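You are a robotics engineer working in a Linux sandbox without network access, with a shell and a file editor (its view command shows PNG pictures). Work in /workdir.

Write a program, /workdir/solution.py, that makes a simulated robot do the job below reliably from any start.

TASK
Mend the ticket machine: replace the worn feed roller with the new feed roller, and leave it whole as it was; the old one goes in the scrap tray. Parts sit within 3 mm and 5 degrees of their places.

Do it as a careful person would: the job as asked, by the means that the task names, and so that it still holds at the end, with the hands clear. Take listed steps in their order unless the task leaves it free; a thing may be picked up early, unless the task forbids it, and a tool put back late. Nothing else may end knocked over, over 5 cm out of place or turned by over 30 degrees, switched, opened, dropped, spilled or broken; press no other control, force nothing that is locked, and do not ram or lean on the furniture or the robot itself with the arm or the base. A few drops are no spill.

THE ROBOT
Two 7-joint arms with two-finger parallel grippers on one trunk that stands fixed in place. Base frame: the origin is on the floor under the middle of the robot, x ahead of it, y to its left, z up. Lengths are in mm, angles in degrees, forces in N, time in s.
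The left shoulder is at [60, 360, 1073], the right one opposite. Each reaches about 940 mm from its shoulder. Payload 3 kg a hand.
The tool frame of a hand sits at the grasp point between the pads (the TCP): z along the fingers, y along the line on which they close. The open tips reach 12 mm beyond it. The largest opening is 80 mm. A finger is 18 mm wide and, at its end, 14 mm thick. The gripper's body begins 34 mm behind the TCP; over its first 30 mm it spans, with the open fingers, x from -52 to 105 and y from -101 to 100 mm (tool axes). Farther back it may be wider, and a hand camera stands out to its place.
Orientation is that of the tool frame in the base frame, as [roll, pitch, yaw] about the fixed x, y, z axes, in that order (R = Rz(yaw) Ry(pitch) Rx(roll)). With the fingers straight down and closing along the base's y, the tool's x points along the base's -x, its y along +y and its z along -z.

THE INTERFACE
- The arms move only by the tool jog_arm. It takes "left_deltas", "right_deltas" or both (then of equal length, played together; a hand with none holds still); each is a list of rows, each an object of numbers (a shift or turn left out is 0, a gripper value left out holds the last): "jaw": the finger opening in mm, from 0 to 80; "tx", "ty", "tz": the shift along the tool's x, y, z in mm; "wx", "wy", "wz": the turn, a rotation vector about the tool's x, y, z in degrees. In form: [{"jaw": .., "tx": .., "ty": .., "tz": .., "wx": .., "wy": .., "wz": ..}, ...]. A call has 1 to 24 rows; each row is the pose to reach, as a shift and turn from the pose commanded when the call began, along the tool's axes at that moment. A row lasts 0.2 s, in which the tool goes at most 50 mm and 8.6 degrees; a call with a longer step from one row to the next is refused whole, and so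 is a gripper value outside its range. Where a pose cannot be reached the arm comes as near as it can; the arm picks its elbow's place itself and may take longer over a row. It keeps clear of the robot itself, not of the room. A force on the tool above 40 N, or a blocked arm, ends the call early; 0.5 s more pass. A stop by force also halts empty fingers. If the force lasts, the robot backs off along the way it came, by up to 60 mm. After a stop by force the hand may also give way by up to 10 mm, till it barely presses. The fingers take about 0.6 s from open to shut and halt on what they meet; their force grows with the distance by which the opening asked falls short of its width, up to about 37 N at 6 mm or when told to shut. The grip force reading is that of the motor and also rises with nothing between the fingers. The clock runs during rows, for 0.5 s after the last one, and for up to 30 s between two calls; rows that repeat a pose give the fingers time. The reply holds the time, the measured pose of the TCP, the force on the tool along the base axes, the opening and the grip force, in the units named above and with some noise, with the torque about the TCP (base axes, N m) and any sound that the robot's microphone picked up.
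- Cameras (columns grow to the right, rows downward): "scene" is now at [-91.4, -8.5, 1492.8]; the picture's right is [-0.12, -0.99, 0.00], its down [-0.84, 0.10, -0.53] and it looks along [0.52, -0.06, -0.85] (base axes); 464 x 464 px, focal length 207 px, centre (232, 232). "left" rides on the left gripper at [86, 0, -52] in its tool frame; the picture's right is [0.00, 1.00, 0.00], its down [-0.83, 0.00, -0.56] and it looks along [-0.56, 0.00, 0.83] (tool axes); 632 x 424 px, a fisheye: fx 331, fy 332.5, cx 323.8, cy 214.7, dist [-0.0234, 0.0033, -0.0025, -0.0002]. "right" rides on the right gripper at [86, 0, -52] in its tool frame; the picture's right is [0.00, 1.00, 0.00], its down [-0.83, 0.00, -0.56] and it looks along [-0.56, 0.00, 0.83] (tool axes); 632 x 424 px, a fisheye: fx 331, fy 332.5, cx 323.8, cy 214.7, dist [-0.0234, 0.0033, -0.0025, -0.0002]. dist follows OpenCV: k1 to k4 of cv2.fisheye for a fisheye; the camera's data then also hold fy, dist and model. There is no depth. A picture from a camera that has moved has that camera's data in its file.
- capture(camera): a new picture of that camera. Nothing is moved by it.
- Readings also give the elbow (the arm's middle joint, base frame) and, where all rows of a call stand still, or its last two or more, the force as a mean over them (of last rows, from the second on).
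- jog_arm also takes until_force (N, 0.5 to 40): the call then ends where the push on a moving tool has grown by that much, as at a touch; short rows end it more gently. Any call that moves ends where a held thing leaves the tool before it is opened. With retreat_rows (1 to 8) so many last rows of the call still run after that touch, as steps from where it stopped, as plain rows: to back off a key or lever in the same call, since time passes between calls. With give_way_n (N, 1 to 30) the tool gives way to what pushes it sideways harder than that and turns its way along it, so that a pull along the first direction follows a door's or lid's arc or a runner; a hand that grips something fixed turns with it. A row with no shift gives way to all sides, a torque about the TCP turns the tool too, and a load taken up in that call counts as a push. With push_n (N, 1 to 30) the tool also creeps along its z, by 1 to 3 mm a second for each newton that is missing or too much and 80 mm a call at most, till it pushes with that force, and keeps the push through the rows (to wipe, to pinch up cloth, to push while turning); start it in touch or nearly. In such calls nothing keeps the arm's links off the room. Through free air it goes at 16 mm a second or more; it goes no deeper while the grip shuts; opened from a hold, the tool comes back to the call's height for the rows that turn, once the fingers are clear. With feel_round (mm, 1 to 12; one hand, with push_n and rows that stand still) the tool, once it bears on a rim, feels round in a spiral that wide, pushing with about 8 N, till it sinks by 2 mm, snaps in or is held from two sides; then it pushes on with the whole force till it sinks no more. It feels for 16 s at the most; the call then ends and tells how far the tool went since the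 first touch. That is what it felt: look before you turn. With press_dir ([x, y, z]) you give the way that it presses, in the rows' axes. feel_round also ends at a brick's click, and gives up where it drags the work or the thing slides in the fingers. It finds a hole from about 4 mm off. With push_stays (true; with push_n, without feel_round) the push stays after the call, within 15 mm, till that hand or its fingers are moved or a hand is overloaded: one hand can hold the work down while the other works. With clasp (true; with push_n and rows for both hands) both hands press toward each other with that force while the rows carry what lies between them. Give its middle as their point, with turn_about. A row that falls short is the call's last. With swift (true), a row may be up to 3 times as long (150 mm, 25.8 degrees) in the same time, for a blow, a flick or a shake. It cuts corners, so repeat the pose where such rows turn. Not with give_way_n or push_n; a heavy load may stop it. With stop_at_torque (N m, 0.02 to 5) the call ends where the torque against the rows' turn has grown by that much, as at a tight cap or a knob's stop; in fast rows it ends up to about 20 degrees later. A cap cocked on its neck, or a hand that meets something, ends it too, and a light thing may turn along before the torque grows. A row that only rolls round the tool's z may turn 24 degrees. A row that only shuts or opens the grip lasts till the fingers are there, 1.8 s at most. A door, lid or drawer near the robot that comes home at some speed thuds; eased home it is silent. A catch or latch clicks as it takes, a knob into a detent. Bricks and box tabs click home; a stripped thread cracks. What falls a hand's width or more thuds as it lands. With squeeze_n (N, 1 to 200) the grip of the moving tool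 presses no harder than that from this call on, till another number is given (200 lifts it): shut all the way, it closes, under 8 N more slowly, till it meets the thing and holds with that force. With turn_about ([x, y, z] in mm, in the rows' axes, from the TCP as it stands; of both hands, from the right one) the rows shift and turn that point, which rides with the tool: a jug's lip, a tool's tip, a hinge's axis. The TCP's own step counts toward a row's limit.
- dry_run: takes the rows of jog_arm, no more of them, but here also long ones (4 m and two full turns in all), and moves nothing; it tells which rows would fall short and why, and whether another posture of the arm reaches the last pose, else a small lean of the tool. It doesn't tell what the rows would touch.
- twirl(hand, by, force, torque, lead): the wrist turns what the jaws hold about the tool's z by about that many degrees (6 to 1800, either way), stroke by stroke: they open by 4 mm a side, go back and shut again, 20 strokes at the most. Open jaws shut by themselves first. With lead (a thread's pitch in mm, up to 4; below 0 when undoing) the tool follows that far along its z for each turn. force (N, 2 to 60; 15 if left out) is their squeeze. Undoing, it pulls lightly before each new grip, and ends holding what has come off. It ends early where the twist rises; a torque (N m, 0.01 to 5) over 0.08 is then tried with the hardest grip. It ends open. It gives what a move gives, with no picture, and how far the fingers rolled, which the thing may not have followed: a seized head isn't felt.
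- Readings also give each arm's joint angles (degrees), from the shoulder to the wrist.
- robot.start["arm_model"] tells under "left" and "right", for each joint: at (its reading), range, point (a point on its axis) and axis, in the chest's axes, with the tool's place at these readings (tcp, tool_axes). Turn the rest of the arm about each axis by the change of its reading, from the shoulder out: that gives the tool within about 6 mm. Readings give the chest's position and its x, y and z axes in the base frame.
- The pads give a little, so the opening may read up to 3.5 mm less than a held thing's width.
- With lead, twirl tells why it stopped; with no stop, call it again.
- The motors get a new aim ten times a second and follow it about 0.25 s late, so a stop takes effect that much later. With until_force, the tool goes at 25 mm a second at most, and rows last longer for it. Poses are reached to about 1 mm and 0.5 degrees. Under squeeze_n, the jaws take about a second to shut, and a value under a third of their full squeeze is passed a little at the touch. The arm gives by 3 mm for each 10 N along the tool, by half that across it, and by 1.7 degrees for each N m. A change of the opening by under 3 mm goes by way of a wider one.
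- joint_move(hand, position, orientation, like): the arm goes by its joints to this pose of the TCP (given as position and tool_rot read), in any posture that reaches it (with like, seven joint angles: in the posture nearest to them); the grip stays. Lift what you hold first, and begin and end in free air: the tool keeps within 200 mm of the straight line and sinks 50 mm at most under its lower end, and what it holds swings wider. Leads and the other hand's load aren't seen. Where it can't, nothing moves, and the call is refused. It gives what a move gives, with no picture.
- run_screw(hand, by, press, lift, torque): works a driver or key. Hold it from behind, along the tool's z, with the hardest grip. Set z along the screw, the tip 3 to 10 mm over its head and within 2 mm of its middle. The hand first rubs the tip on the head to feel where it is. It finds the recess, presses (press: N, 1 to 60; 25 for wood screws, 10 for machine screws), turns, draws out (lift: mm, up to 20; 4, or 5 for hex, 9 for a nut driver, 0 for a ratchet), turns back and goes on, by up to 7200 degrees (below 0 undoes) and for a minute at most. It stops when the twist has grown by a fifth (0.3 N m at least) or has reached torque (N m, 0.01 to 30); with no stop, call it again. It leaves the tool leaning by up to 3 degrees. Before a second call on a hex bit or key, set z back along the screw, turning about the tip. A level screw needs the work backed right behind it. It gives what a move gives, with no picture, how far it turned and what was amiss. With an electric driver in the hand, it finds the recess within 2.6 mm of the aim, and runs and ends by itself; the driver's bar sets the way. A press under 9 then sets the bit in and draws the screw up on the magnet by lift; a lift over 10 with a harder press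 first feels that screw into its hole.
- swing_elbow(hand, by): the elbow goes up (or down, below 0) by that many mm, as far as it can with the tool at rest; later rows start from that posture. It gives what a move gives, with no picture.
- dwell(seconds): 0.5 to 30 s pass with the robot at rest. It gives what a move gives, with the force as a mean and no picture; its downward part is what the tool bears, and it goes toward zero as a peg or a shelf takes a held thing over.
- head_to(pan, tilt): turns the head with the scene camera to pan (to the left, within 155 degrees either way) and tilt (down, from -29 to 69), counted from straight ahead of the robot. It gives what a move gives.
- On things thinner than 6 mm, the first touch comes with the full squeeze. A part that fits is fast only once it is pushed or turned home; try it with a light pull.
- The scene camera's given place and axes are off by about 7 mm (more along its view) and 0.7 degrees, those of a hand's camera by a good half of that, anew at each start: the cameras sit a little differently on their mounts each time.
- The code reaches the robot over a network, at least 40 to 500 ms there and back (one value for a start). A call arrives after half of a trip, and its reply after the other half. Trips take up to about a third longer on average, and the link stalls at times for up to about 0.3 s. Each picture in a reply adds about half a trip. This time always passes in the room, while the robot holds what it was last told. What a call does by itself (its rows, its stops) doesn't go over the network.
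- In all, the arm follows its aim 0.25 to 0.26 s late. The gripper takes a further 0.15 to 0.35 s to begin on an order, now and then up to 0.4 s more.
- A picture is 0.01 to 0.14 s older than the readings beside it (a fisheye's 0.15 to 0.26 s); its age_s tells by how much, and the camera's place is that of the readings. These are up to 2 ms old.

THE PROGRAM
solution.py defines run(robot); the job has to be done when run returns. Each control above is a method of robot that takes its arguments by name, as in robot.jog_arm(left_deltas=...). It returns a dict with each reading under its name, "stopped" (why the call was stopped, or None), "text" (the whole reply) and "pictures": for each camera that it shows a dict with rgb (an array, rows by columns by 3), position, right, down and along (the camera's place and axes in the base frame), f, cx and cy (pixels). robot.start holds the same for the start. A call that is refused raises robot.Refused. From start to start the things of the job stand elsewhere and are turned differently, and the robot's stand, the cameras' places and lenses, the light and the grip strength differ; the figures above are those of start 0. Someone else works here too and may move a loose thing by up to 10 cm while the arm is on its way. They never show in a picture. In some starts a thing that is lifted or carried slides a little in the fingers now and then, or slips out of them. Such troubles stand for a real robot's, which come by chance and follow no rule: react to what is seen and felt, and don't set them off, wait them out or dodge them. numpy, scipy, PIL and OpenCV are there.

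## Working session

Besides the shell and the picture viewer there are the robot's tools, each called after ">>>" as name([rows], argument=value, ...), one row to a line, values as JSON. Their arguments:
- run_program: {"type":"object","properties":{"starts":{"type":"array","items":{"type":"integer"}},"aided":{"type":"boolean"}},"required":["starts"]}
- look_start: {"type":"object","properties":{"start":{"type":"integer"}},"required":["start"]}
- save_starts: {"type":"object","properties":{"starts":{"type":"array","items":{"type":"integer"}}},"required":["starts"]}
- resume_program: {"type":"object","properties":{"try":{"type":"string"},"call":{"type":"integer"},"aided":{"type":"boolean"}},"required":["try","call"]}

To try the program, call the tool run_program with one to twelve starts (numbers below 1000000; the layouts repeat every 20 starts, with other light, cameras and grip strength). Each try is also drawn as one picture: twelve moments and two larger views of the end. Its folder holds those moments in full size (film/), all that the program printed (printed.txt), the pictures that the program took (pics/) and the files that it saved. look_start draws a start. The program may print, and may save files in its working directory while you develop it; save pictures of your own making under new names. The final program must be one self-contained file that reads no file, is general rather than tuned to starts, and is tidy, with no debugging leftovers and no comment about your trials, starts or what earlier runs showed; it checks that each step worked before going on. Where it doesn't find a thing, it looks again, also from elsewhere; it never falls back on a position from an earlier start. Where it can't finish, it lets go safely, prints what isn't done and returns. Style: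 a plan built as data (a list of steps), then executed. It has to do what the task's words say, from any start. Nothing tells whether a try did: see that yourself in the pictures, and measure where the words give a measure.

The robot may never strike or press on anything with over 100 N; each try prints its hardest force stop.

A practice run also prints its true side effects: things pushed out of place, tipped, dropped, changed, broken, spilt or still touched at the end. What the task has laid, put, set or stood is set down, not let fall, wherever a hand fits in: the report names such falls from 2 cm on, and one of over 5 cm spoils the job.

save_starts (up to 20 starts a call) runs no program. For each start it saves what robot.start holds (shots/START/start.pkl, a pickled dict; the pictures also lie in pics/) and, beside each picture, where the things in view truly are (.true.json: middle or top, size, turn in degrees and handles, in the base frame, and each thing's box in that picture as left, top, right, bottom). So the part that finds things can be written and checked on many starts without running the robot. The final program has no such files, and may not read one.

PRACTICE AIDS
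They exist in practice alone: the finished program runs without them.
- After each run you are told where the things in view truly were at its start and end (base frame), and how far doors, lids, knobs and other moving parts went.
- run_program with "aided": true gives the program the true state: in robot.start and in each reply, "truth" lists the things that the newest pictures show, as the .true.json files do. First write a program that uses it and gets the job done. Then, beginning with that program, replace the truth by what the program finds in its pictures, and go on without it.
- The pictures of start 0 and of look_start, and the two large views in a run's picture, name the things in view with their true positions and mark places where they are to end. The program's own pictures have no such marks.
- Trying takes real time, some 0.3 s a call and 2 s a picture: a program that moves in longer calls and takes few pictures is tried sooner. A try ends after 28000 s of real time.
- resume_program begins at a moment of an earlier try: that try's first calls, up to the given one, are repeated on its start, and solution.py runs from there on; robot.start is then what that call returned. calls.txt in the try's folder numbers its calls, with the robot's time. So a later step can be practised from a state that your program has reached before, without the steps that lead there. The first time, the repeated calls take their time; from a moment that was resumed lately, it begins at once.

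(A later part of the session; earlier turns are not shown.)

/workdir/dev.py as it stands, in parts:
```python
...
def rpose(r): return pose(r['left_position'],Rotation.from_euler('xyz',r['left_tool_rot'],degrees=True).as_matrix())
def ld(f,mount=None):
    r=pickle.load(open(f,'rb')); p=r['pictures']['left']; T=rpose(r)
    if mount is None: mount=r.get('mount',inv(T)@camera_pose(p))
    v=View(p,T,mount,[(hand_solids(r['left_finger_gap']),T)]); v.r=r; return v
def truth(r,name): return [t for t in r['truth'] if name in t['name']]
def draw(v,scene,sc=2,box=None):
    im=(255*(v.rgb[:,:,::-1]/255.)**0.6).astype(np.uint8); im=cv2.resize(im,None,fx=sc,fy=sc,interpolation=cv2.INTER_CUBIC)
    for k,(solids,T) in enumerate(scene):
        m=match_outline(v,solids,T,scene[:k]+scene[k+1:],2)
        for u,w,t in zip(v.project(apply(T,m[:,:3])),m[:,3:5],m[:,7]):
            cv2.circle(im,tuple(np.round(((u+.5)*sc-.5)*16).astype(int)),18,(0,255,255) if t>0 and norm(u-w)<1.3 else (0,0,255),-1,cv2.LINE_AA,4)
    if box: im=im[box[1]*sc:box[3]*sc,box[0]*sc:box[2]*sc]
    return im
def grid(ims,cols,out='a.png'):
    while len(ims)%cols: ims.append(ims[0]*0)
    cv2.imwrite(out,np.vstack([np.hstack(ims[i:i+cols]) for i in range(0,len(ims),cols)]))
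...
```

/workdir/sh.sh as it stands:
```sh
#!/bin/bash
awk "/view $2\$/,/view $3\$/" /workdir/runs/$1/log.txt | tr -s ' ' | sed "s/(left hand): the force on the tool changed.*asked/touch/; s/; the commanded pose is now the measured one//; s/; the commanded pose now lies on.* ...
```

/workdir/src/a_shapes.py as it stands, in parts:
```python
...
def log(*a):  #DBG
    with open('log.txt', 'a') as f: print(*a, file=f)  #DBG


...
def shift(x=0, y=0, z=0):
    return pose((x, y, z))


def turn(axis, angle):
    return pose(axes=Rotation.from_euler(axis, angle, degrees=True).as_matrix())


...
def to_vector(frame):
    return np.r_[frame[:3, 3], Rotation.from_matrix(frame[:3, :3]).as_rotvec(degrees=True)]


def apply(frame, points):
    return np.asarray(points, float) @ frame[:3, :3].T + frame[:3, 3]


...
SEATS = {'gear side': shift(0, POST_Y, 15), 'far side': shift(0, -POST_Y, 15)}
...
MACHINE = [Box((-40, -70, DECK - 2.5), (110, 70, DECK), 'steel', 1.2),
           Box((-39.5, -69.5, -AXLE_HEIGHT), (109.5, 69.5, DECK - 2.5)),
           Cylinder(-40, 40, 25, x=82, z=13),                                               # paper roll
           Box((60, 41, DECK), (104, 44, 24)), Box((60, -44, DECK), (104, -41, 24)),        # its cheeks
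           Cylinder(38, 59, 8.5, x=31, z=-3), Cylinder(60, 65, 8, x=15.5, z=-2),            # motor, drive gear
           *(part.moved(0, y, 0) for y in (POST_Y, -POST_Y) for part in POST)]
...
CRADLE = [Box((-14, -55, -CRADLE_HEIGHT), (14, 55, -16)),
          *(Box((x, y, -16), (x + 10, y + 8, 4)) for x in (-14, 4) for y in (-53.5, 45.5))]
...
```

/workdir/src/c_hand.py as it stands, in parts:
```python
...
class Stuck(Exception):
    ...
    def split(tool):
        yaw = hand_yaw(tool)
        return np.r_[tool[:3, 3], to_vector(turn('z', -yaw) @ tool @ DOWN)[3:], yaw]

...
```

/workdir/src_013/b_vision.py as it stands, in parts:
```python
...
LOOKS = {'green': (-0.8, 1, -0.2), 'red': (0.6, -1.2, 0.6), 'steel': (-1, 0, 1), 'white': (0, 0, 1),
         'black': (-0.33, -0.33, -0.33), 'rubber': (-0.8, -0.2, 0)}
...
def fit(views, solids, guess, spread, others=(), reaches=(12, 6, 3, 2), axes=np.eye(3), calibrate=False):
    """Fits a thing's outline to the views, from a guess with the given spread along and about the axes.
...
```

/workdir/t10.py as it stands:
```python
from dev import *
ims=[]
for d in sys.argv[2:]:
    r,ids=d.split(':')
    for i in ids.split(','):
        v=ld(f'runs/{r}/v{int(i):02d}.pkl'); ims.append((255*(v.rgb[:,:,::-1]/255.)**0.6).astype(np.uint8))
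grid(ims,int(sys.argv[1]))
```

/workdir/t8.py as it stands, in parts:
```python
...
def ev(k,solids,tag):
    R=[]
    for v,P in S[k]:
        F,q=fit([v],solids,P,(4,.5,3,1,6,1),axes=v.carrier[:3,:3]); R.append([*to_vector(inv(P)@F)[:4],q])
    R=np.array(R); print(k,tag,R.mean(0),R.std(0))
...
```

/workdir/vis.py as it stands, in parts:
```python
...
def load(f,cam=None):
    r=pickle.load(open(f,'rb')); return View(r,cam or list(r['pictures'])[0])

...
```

View /workdir/a.png

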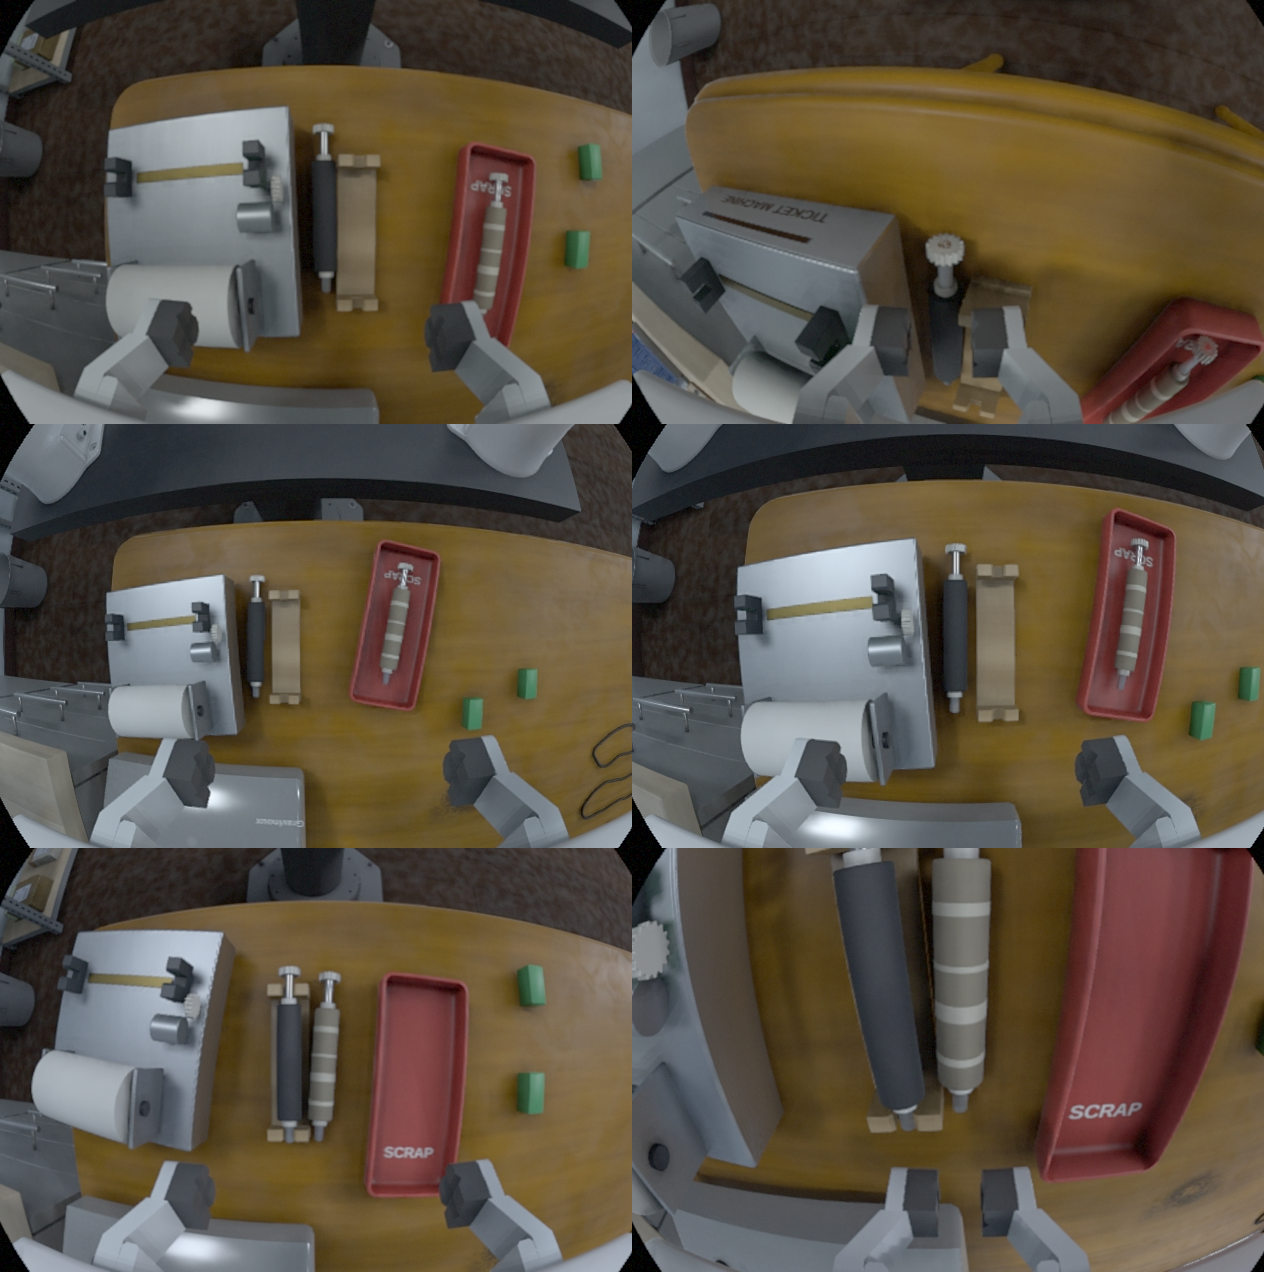

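```bash
cd /workdir && python - <<'EOF'
from dev import *
R=[]
for f in glob.glob('runs/01[0-7]_*/v*.pkl'):
    r=pickle.load(open(f,'rb')); T=rpose(r); J=r['left_joint angles']
    fl=apply(T,(0,0,-207)); R.append((norm(fl[:2]-(60,360)),J[3],fl[2]))
R=np.array(R)
for a in list(range(260,400,20))+list(range(660,820,20)):
    m=(R[:,0]>=a)&(R[:,0]<a+20)
    if m.any(): print(a,m.sum(),R[m,1].min(),R[m,1].max(),R[m,2].min().round(),R[m,2].max().round())
import re
S={}
for f in glob.glob('runs/01[3-7]_*/log.txt'):
    for l in open(f):
        m=re.match(r'  measure (\S+) change \[(.*?)\] (held )?(\D+?) \[',l)
        if m: S.setdefault((m.group(3) or '')+m.group(4).split()[-1],[]).append((float(m.group(1)),norm(np.array(m.group(2).split(),float)[:3])))
for k,v in S.items():
    v=np.array(v); print(k,len(v),np.sort(v[:,0])[:8],np.sort(v[:,1])[-8:].round(1))
EOF
./sh.sh 017_start6 31 34 200 | sed 's/np.float64//g'; python t10.py 2 017_start6:22,33 017_start3:29,30
```

```text
280 4 167.3 171.2 1003.0 1042.0
300 5 170.1 173.4 1003.0 1121.0
320 14 165.5 168.4 1002.0 1043.0
340 25 143.6 165.0 1020.0 1063.0
360 36 155.0 163.0 1002.0 1132.0
380 20 155.8 159.5 1003.0 1134.0
660 44 87.5 101.1 1044.0 1201.0
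680 47 79.4 95.5 1059.0 1200.0
700 35 72.9 86.5 1098.0 1199.0
720 24 69.3 78.5 1092.0 1199.0
740 19 54.1 70.3 1100.0 1195.0
760 7 24.2 52.4 1188.0 1190.0
780 4 26.7 41.9 1105.0 1188.0
machine 221 [0.59 0.59 0.63 0.65 0.65 0.65 0.67 0.67] [4.2 4.5 4.9 5.8 6.6 6.8 7.4 7.6]
roller 94 [0.37 0.47 0.51 0.53 0.53 0.54 0.59 0.6 ] [2.4 2.4 2.5 2.6 2.7 2.8 4.1 4.2]
held clip 114 [0.83 0.83 0.85 0.85 0.86 0.86 0.86 0.87] [1.5 1.5 1.6 1.7 1.9 2.6 2.8 3.2]
clip 56 [1. 1. 1. 1. 1. 1. 1. 1.] [0.9 0.9 1.1 1.8 2.3 2.4 4.2 5.7]
held roller 67 [0.57 0.63 0.64 0.64 0.64 0.66 0.67 0.69] [1.3 1.4 1.9 2.  2.4 2.7 3.2 3.9]
tray 77 [0.51 0.54 0.55 0.55 0.56 0.56 0.56 0.57] [ 1.7  1.8  1.9  2.2  3.1  4.7 16.7 19.3]
 view 31
 measure 0.67 change [ 0.06 0.27 -0.05 0. 0.02 0.08] new roller [458.6 -67.6 795.9] yaw 62.4 lean 80 TRUE off [-0.4 0.4 -0.1] yaw 92.0 tilt 100
 jog 3 None {'until_force': 8} t 228.3 at [440.4 -52.5 824.9] -25.3  F [0.5, -0.2, -0.5] gap 25.1 
 jog 6 None {'until_force': 8} t 230.1 at [435.2 -54.2 805.4] -25.4  F [-0.6, 0.4, -0.6] gap 25.1 
 jog 4 0 {} t 231.8 at [433.2 -57.3 806.4] -25.2  F [-4.3, -7.5, 1.3] gap 15.7 
 jog 8 None {} t 234.0 at [435.1 -54.3 829.6] -25.4  F [-0.1, -0.1, 0.7] gap 15.5 
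 view 32
 measure 0.78 change [-0.45 -3.59 -1.46 -0.04 0.29 -1.9 ] held new roller [460. -67. 820.8] yaw 64.1 lean 79 TRUE off [-0. 0. -0.2] yaw 127.0 tilt 102
 roomiest 78.8 -4.2 (3, -94, (0, 24.8))
 free place [591.88 151.12 779.86] 71.16279 125.575195
 roomiest 26.0 28.0 (25, -91, (25, 24.8))
 jog 18 None {} t 242.3 at [593.3 181.2 848.7] -91.7  F [-0.2, -0.1, 0.0] gap 15.4 
 view 33
 measure 0.89 change [-0.79 -0.08 0.64 0. 0.66 0.58] held new roller [592.9 156.1 832.1] yaw -0.9 lean 64 TRUE off [-0.1 0.1 -0.9] yaw 54.0 tilt 116
 jog 5 None {'until_force': 3} t 245.2 at [592.1 180.8 828.9] -91.1  F [-0.3, 0.4, -0.1] gap 15.4 
 jog 16 None {'until_force': 2} t 248.0 at [592.1 181. 822.9] -91.1  F [-0.7, 0.4, -0.3] gap 15.4 stopped in row 11 touch 
 down -1.1
 jog 4 24.8 {} t 249.8 at [592.1 181. 822.9] -91.1  F [1.0, 0.2, 0.4] gap 24.5 
 jog 5 None {} t 251.4 at [592.1 164.3 859.3] -91.1  F [0.2, -0.1, 0.3] gap 24.5 
 view 34
```

View /workdir/a.png

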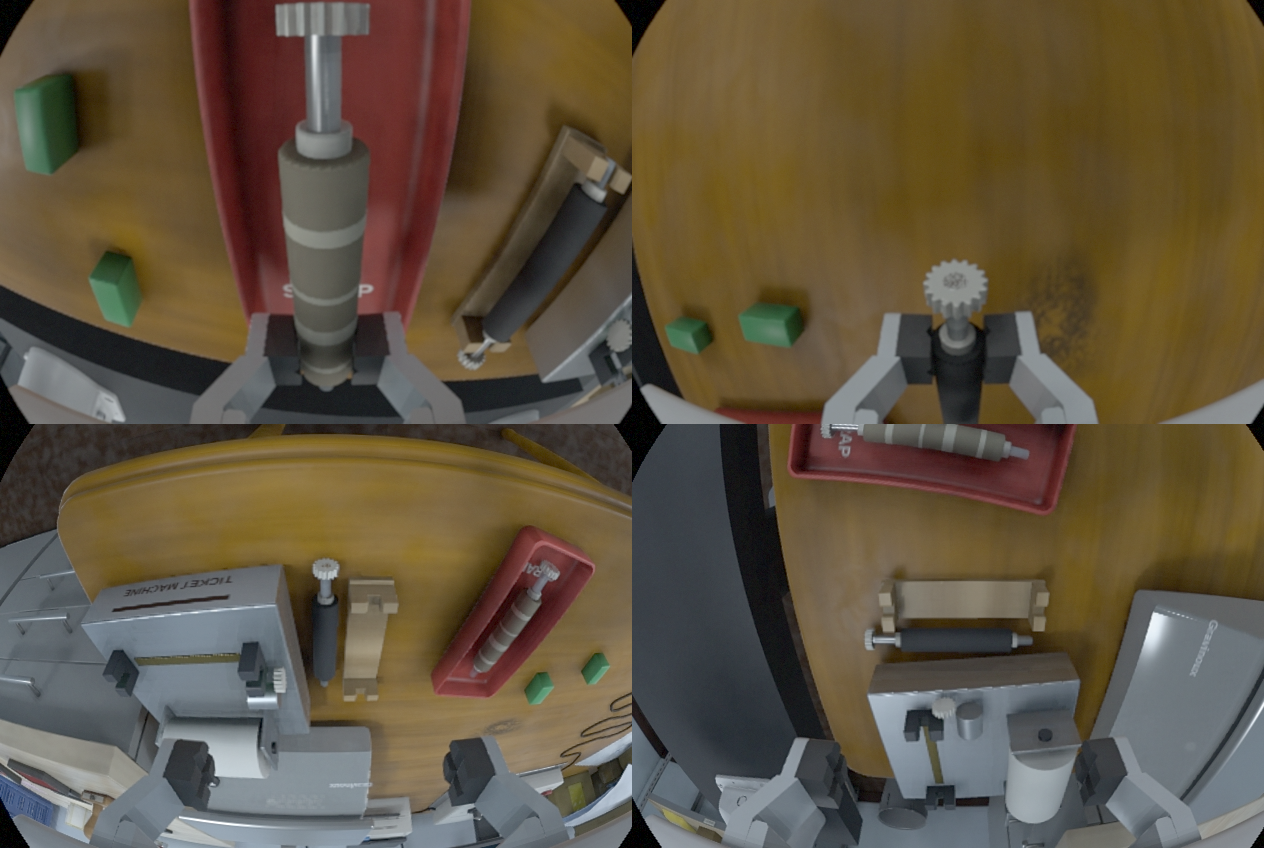

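```bash
cd /workdir && cat > t14.py <<'EOF'
from dev import *
def things(r,myaw=None):
    t=truth(r,'ticket machine')[0]; M=shift(*t['centre'][:2],831)@turn('z',t['yaw']+90)@shift(-35)
    return M
if __name__=='__main__':
    vs=[ld(f'runs/017_start3/v{i}.pkl') for i in (28,29,30)]
    M=things(vs[0].r); cr=shift(362,54,799)@turn('z',90)@shift(0,-5)
    t=truth(vs[0].r,'new feed')[0]; print(t)
    P=shift(*t['centre'])@turn('z',89)@shift(0,-5)
    sc=[(MACHINE,M),(CRADLE,cr)]
    for reaches in [(12,8,4,2,2),(6,3,2),(3,2)]:
        F,q=fit(vs,NEW_ROLLER,P,(5,5,5,6,6,6),sc,reaches=reaches); print(reaches,q,to_vector(inv(P)@F))
    F12,q=fit(vs,NEW_ROLLER,P,(5,5,5,6,6,6),sc,reaches=(12,8,4,2,2))
    grid([draw(v,[(NEW_ROLLER,X)]+sc,2,(220,100,440,290)) for X in (P,F12) for v in vs],3)
EOF
python t14.py;  grep '! spot' runs/017_start3/log.txt | tr -s ' ' | sed 's/np.float64//g' | cut -c1-200 | sed -n 5,8p
```

```text
{'name': 'new feed roller', 'centre': [357.0, 24.0, 789.0], 'size': [17.0, 17.0, 120.0], 'yaw': -91.0, 'tilt': 90, 'foot_top_z': [779.0, 798.0]}
(12, 8, 4, 2, 2) 0.3584158415841584 [ 5.06  0.09 -1.01  0.64 -0.14  5.19]
(6, 3, 2) 0.5592885375494071 [-0.13  0.   -0.31  0.03 -0.04  0.12]
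(3, 2) 0.5592885375494071 [-0.13  0.   -0.31  0.03 -0.04  0.12]
 ! spot 0.68 0.66 new roller [357. 23.2 788.6] yaw 88.9 lean 89 TRUE off [-0. -0.8 -0.4] yaw -91.0 tilt 90 [0.68 0.68 0.43 0.37 0.28 0.36 0.22 0.17 0.24 0.23 0.23 0.17 0.2 0.23 0.16 0.29 0.28 0.24]
 ! spot failed new roller [((0.36), 0.73), ((0.36), 0.73), ((0.32), 0.73), ((0.28), 0.73), ((0.31), 0.73), ((0.32), 0.73)]
 ! spot failed new roller [((0.28), 0.39), ((0.31), 0.39), ((0.2), 0.39), ((0.27), 0.39), ((0.16), 0.39), ((0.25), 0.39), ((0.28), 0.36), ((0.28), 0.36), ((0.3), 0.36), ((0.27), 0.36), ((0.26), 0.36),
 ! spot failed new roller [((0.3), 0.44), ((0.38), 0.44), ((0.27), 0.44), ((0.27), 0.44), ((0.3), 0.44), ((0.34), 0.44), ((0.22), 0.42), ((0.18), 0.42), ((0.19), 0.42), ((0.28), 0.42), ((0.25), 0.42),
```

View /workdir/a.png

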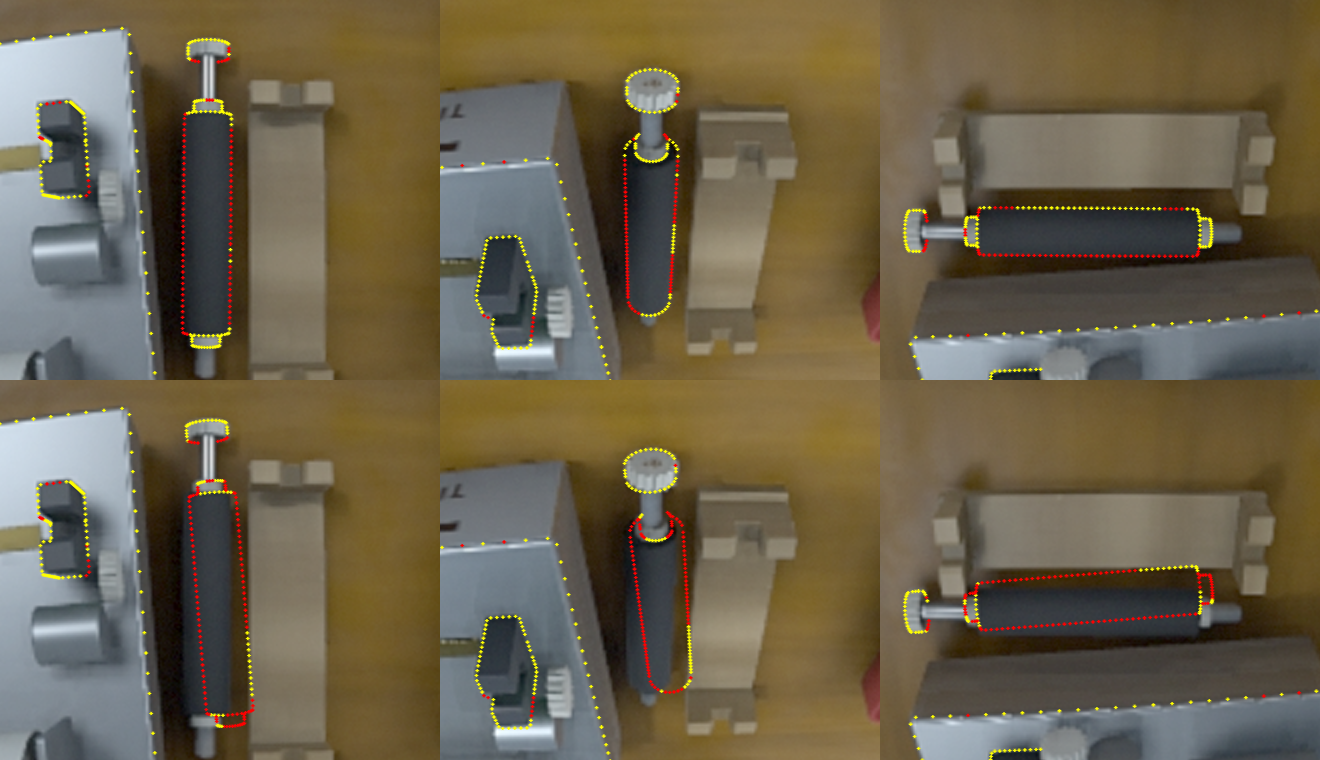

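```bash
cd /workdir && cat > t15.py <<'EOF'
from t8 import *
import dev
from t14 import things
vs=[ld(f'runs/017_start3/v{i}.pkl') for i in (28,29,30)]
M=things(vs[0].r); cr=shift(362,54,799)@turn('z',90)@shift(0,-5); P=shift(357,23.5,788.5)@turn('z',89)@shift(0,-5); sc=[(MACHINE,M),(CRADLE,cr)]
fin=[]
for d in glob.glob('runs/013_*')+glob.glob('runs/011_start1[4-9]'):
    fs=sorted(glob.glob(d+'/v*.pkl')); v=[ld(f) for f in fs[-5:-2]] if '013' in d else [ld(fs[-2])]
    try: fin.append((v,things(v[0].r)))
    except Exception: pass
cradle=[]
for d in glob.glob('runs/01[013]_*'):
    v=[ld(d+f'/v0{i}.pkl',ld(d+'/v05.pkl').mount) for i in (0,1)]; t=truth(v[0].r,'new feed')[0]; cradle.append((v,shift(*t['centre'])@turn('z',90)@shift(0,-5)))
for look in [(-0.8,-0.2,0),(-1,0,0.3),(-1,-0.1,0.5),(-1.1,-0.1,0.7)]:
    LOOKS['rubber']=look; print(look)
    for reaches in [(12,8,4,2,2),(5,3,2,2)]:
        F,q=fit(vs,NEW_ROLLER,P,(5,5,5,6,6,6),sc,reaches=reaches); print('  shadow',reaches,round(q,2),to_vector(inv(P)@F))
    ev('new',NEW_ROLLER,'held')
    R=np.array([[*to_vector(inv(Mx)@F)[:3],q] for v,Mx in fin for F,q in [fit(v,NEW_ROLLER,Mx,(1,1,5,3,3,2),[(MACHINE,Mx)]+[(CLIP,Mx@s) for s in SEATS.values()])]]); print('  seated',R.mean(0),R.std(0),R[:,3].min())
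    R=np.array([[*to_vector(inv(X)@F)[:3],q] for v,X in cradle for F,q in [fit(v,NEW_ROLLER,X,(5,5,5,6,6,6),reaches=(12,8,4,2,2))]]); print('  cradle',R.mean(0),R.std(0),R[:,3].min())
EOF
python t15.py
```

```text
(-0.8, -0.2, 0)
  shadow (12, 8, 4, 2, 2) 0.36 [ 5.62  0.1  -0.61  0.74 -0.15  5.21]
  shadow (5, 3, 2, 2) 0.56 [ 0.37  0.01  0.19  0.03 -0.03  0.12]
new held [-0.   -0.16  0.27  0.1   0.81] [0.32 0.39 0.37 0.24 0.04]
  seated [-0.05  0.02  0.25  0.76] [0.47 0.44 0.68 0.06] 0.66
  cradle [-0.23  0.13 -0.12  0.94] [0.17 0.27 0.61 0.05] 0.8390804597701149
(-1, 0, 0.3)
  shadow (12, 8, 4, 2, 2) 0.38 [ 4.05  0.08  3.23 -3.71  0.16  4.81]
  shadow (5, 3, 2, 2) 0.71 [ 0.39  0.02  0.26 -0.01 -0.03  0.13]
new held [-0.   -0.16  0.27  0.09  0.81] [0.32 0.39 0.37 0.24 0.04]
  seated [-0.06  0.08 -0.21  0.75] [0.47 0.41 0.37 0.07] 0.66
  cradle [-0.23  0.13 -0.09  0.95] [0.17 0.27 0.6  0.05] 0.8419540229885057
(-1, -0.1, 0.5)
  shadow (12, 8, 4, 2, 2) 0.73 [ 0.42  0.02  0.3  -0.04 -0.03  0.18]
  shadow (5, 3, 2, 2) 0.73 [ 0.42  0.02  0.3  -0.04 -0.03  0.18]
new held [-0.01 -0.15  0.28  0.09  0.81] [0.32 0.39 0.36 0.24 0.05]
  seated [-0.06  0.09 -0.23  0.74] [0.47 0.41 0.42 0.06] 0.66
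  cradle [-0.22  0.12 -0.07  0.95] [0.17 0.27 0.6  0.05] 0.8419540229885057
(-1.1, -0.1, 0.7)
  shadow (12, 8, 4, 2, 2) 0.77 [ 0.45  0.02  0.34 -0.07 -0.04  0.22]
  shadow (5, 3, 2, 2) 0.77 [ 0.45  0.02  0.34 -0.07 -0.04  0.22]
new held [-0.01 -0.15  0.29  0.09  0.81] [0.32 0.39 0.36 0.24 0.06]
  seated [-0.06  0.11 -0.28  0.73] [0.47 0.41 0.38 0.05] 0.6666666666666666
  cradle [-0.22  0.13 -0.04  0.95] [0.18 0.27 0.6  0.05] 0.8419540229885057
```

```bash
cd /workdir && ls && cat build.sh && wc -l src/* && cat src/a_shapes.py
```

```text
a.png
b.png
build.sh
c.png
crop.py
dev.py
digest.py
e1.py
e2.py
e3.py
e4.py
e5.py
e6.py
e7.py
e8.py
lib.py
lib2.py
m0.png
m1.png
mk.sh
mont.py
p4.pkl
pics
runs
sh.sh
shots
solution.py
src
src_013
start0
t1.py
t10.py
t11.py
t12.py
t13.py
t14.py
t15.py
t2.py
t3.py
t4.py
t5.py
t6.py
t7.py
t8.py
t9.py
tab.py
vis.py
#!/bin/bash
cd /workdir
if [ "$1" = final ]; then cat src/[a-e]_*.py | grep -v '#DBG$' > solution.py
elif [ "$1" = fault ]; then cat src/[a-f]_*.py > solution.py; echo "FAULTS = $2" >> solution.py
else cat src/[a-e]_*.py > solution.py; fi
python -c "import ast;ast.parse(open('solution.py').read())" && wc -l solution.py
  240 src/a_shapes.py
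  225 src/b_vision.py
  199 src/b_vision_old.txt
  114 src/c_hand.py
   94 src/d_things.py
  497 src/e_job.py
   40 src/f_fault.py
  248 src/old_job.txt
 1657 total
"""Mends the ticket machine: clips off, worn roller to the scrap tray, new roller in, clips on.

The left hand does the work. Things are found by their colours in the pictures and measured by
fitting the outlines of their shapes. Lengths are in mm, angles in degrees, poses 4 x 4 matrices.
"""
import itertools
from contextlib import suppress
import pickle, os  #DBG

import cv2
import numpy as np
from numpy.linalg import inv, norm
from scipy.ndimage import gaussian_filter1d, map_coordinates, maximum_filter
from scipy.spatial.transform import Rotation
np.set_printoptions(precision=2, suppress=True, linewidth=200)  #DBG
def log(*a):  #DBG
    with open('log.txt', 'a') as f: print(*a, file=f)  #DBG


# ---------------------------------------------------------------- poses

def pose(place=(0, 0, 0), axes=np.eye(3)):
    result = np.eye(4)
    result[:3, :3], result[:3, 3] = axes, place
    return result


def shift(x=0, y=0, z=0):
    return pose((x, y, z))


def turn(axis, angle):
    return pose(axes=Rotation.from_euler(axis, angle, degrees=True).as_matrix())


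def from_vector(vector):
    """The pose of a shift and a rotation vector."""
    return pose(vector[:3], Rotation.from_rotvec(vector[3:], degrees=True).as_matrix())


def to_vector(frame):
    return np.r_[frame[:3, 3], Rotation.from_matrix(frame[:3, :3]).as_rotvec(degrees=True)]


def apply(frame, points):
    return np.asarray(points, float) @ frame[:3, :3].T + frame[:3, 3]


def unit(vectors):
    return vectors / np.maximum(norm(vectors, axis=-1, keepdims=True), 1e-9)


def heading(frame):
    """The turn about the vertical, told by where the frame's y points."""
    return np.degrees(np.arctan2(-frame[0, 1], frame[1, 1]))


def wrap(angle):
    return (angle + 180) % 360 - 180


def lean(direction):
    """The angle between a direction and straight up."""
    return np.degrees(np.arccos(np.clip(direction[2], -1, 1)))


def upright(place, y_axis):
    """The pose with that y whose z is as near to straight up as can be."""
    x_axis = unit(np.cross(y_axis, (0, 0, 1)))
    return pose(place, np.c_[x_axis, y_axis, np.cross(x_axis, y_axis)])


# ---------------------------------------------------------------- solids
# A solid with a "look" has an outline that can be fitted; one without only hides and obstructs.

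class Box:
    def __init__(self, low, high, look=None, bevel=0.0):
        self.low, self.high = np.array(low, float), np.array(high, float)
        self.look, self.bevel = look, bevel

    def moved(self, *by):
        return Box(self.low + by, self.high + by, self.look, self.bevel)

    def distance(self, points):
        out = np.maximum(self.low - points, points - self.high)
        return norm(np.maximum(out, 0), axis=-1) + np.minimum(out.max(-1), 0)

    def skin(self, spacing=5.0):
        axes = [np.linspace(a, b, int((b - a) / spacing) + 2) for a, b in zip(self.low, self.high)]
        points = np.stack(np.meshgrid(*axes), -1).reshape(-1, 3)
        return points[self.distance(points) > -1e-6]

    def hit(self, eye, rays):
        """How far each ray goes till it meets the solid."""
        inset = 0.4 * self.bevel + 0.05
        a, b = (self.low + inset - eye) / rays, (self.high - inset - eye) / rays
        enter, leave = np.minimum(a, b).max(-1), np.maximum(a, b).min(-1)
        return np.where((enter < leave) & (leave > 0), enter, np.inf)

    def outline(self, eye):
        """Points on the outline as seen from the eye, and their outward normals."""
        middle, half = (self.low + self.high) / 2, (self.high - self.low) / 2 - self.bevel
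        points, normals = [np.zeros((0, 3))], [np.zeros((0, 3))]
        for k, a, b in itertools.product(range(3), (-1, 1), (-1, 1)):
            i, j = (k + 1) % 3, (k + 2) % 3
            edge, normal = middle.copy(), np.zeros(3)
            edge[[i, j]] += a * half[i], b * half[j]
            sight = eye - edge
            if (a * sight[i] > 0) == (b * sight[j] > 0) or half[k] < 1.5:
                continue
            normal[[i, j]] = sight[j], -sight[i]
            normal = unit(normal) * np.sign(a * normal[i] + b * normal[j])
            along = np.linspace(-1, 1, int(np.clip(half[k] * 1.2, 4, 24))) * (half[k] - 1)
            points.append(edge + self.bevel * normal + np.outer(along, np.eye(3)[k]))
            normals.append(np.tile(normal, (len(along), 1)))
        return np.vstack(points), np.vstack(normals)


class Cylinder:
    """A cylinder along y."""

    def __init__(self, start, end, radius, look=None, x=0, z=0):
        self.start, self.end, self.radius, self.look = start, end, radius, look
        self.centre = np.array([x, 0, z], float)

    def moved(self, x, y, z):
        return Cylinder(self.start + y, self.end + y, self.radius, self.look, self.centre[0] + x, self.centre[2] + z)

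    @staticmethod
    def ring(angles):
        return np.c_[np.cos(angles), np.zeros(len(angles)), np.sin(angles)]

    def distance(self, points):
        x, y, z = np.moveaxis(points - self.centre, -1, 0)
        out = np.stack([np.hypot(x, z) - self.radius, np.maximum(self.start - y, y - self.end)], -1)
        return norm(np.maximum(out, 0), axis=-1) + np.minimum(out.max(-1), 0)

    def skin(self, spacing=5.0):
        ring = self.centre + self.radius * self.ring(np.arange(12) * np.pi / 6)
        count = int((self.end - self.start) / spacing) + 2
        return np.vstack([ring + (0, y, 0) for y in np.linspace(self.start, self.end, count)])

    def hit(self, eye, rays):
        x, y, z = eye - self.centre
        flat = rays[:, 0] ** 2 + rays[:, 2] ** 2
        nearest = -(x * rays[:, 0] + z * rays[:, 2]) / flat
        depth = nearest ** 2 - (x * x + z * z - (self.radius - 0.05) ** 2) / flat
        half = np.sqrt(np.maximum(depth, 0))
        a, b = (self.start + 0.05 - y) / rays[:, 1], (self.end - 0.05 - y) / rays[:, 1]
        enter = np.maximum(nearest - half, np.minimum(a, b))
        leave = np.minimum(nearest + half, np.maximum(a, b))
        return np.where((enter < leave) & (leave > 0), enter, np.inf)

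    def outline(self, eye):
        eye, axis = eye - self.centre, np.array([0.0, 1, 0])
        facing = np.arctan2(eye[2], eye[0])
        seen = np.arccos(min(self.radius / np.hypot(eye[0], eye[2]), 1))
        along = np.linspace(self.start + 1.2, self.end - 1.2, int(np.clip((self.end - self.start) / 2, 3, 40)))
        points, normals = [], []
        for angle in (facing - seen, facing + seen):
            out = self.ring(np.full(len(along), angle))
            points.append(self.radius * out + np.outer(along, axis))
            normals.append(out)
        spread = np.linspace(-0.85, 0.85, 14)
        for y, side in ((self.start, -1), (self.end, 1)):
            end_seen = side * (eye[1] - y) > 0
            out = self.ring(facing + (np.pi + spread * (np.pi - seen) if end_seen else spread * seen))
            rim = self.radius * out + y * axis
            normal = unit(np.cross(np.cross(out, axis), eye - rim))
            points.append(rim)
            normals.append(normal * np.sign(np.sum(normal * (out + side * axis), 1))[:, None])
        return np.vstack(points) + self.centre, np.vstack(normals)


def cast(eye, rays, scene):
    """The distance to, and the solid of, each ray's first hit in a list of (solids, pose)."""
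    nearest, struck = np.full(len(rays), np.inf), np.full(len(rays), None)
    for solids, frame in scene:
        local_eye, local_rays = apply(inv(frame), eye), rays @ frame[:3, :3] + 1e-9
        for solid in solids:
            reach = solid.hit(local_eye, local_rays)
            struck[reach < nearest] = solid
            nearest = np.minimum(nearest, reach)
    return nearest, struck


def clearances(points, scene):
    """How near the points come to each solid of the scene."""
    return np.array([solid.distance(local).min() for solids, frame in scene
                     for local in [apply(inv(frame), points)] for solid in solids])


def skin(solids):
    return np.vstack([solid.skin() for solid in solids])


# ---------------------------------------------------------------- the things
# The machine's origin is the middle of its roller: x runs to its back, y to its gears.
# A roller's gear is at +y. A clip is open toward -z. The tray's origin is under its middle.

AXLE_HEIGHT = 51.0      # of the machine's roller over the desk
DECK, POST_TOP, POST_Y = -11.0, 11.0, 49.5
SEATS = {'gear side': shift(0, POST_Y, 15), 'far side': shift(0, -POST_Y, 15)}
POST = [Box((-12.8, -4.8, DECK), (-3.6, 4.8, 10.8), 'black'), Box((3.6, -4.8, DECK), (12.8, 4.8, 10.8), 'black'),
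        Box((-4, -4.8, DECK), (4, 4.8, -3), 'black')]
MACHINE = [Box((-40, -70, DECK - 2.5), (110, 70, DECK), 'steel', 1.2),
           Box((-39.5, -69.5, -AXLE_HEIGHT), (109.5, 69.5, DECK - 2.5)),
           Cylinder(-40, 40, 25, x=82, z=13),                                               # paper roll
           Box((60, 41, DECK), (104, 44, 24)), Box((60, -44, DECK), (104, -41, 24)),        # its cheeks
           Cylinder(38, 59, 8.5, x=31, z=-3), Cylinder(60, 65, 8, x=15.5, z=-2),            # motor, drive gear
           *(part.moved(0, y, 0) for y in (POST_Y, -POST_Y) for part in POST)]
CLIP_SIZE = np.array([16.4, 8.4, 10.0])
CLIP = [Box(-CLIP_SIZE, CLIP_SIZE, 'green', 1.7)]
SPINDLE = [Cylinder(39, 43.2, 5, 'white'), Cylinder(-43.2, -39, 5, 'white'), Cylinder(-55, 60, 3),
           Cylinder(60, 64.7, 7.4, 'white')]
ROLLER_RADIUS = 8.4
NEW_ROLLER = [Cylinder(-38.5, 38.5, ROLLER_RADIUS, 'rubber'), *SPINDLE]
WORN_ROLLER = [Cylinder(-38.5, 38.5, ROLLER_RADIUS, 'any'), *SPINDLE]
CRADLE_HEIGHT = 19.0    # of the new roller over the desk
CRADLE = [Box((-14, -55, -CRADLE_HEIGHT), (14, 55, -16)),
          *(Box((x, y, -16), (x + 10, y + 8, 4)) for x in (-14, 4) for y in (-53.5, 45.5))]
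TRAY_FLOOR = 4.0
TRAY_OUTLINE = [Box((-32.3, -79.3, 2), (32.3, 79.3, 22.5), 'red', 2.0)]
TRAY = [Box((-33, -80, 0), (33, 80, TRAY_FLOOR)),
        *(Box((x, -80, 0), (x + 3, 80, 22)) for x in (-33, 30)),
        *(Box((-33, y, 0), (33, y + 3, 22)) for y in (-80, 77))]

DOWN = turn('y', 180)   # the tool with its fingers down and its camera toward the robot
CAMERA_PITCH = 56.0     # how steeply the hand's camera then looks down


def hand_solids(gap):
    """The gripper in the tool frame: finger tips, finger roots, body, rear block and camera."""
    g = gap / 2
    return [Box((-9, g, -10), (9, g + 14, 12)), Box((-9, -g - 14, -10), (9, -g, 12)),
            Box((-11, g + 3, -34), (11, g + 26, -12)), Box((-11, -g - 26, -34), (11, -g - 3, -12)),
            Box((-22, -101, -90), (22, 101, -34)), Box((-52, -17, -80), (-22, 17, -45))]


CAMERA_BODY = Box((72, -14, -78), (105, 14, -40))
```

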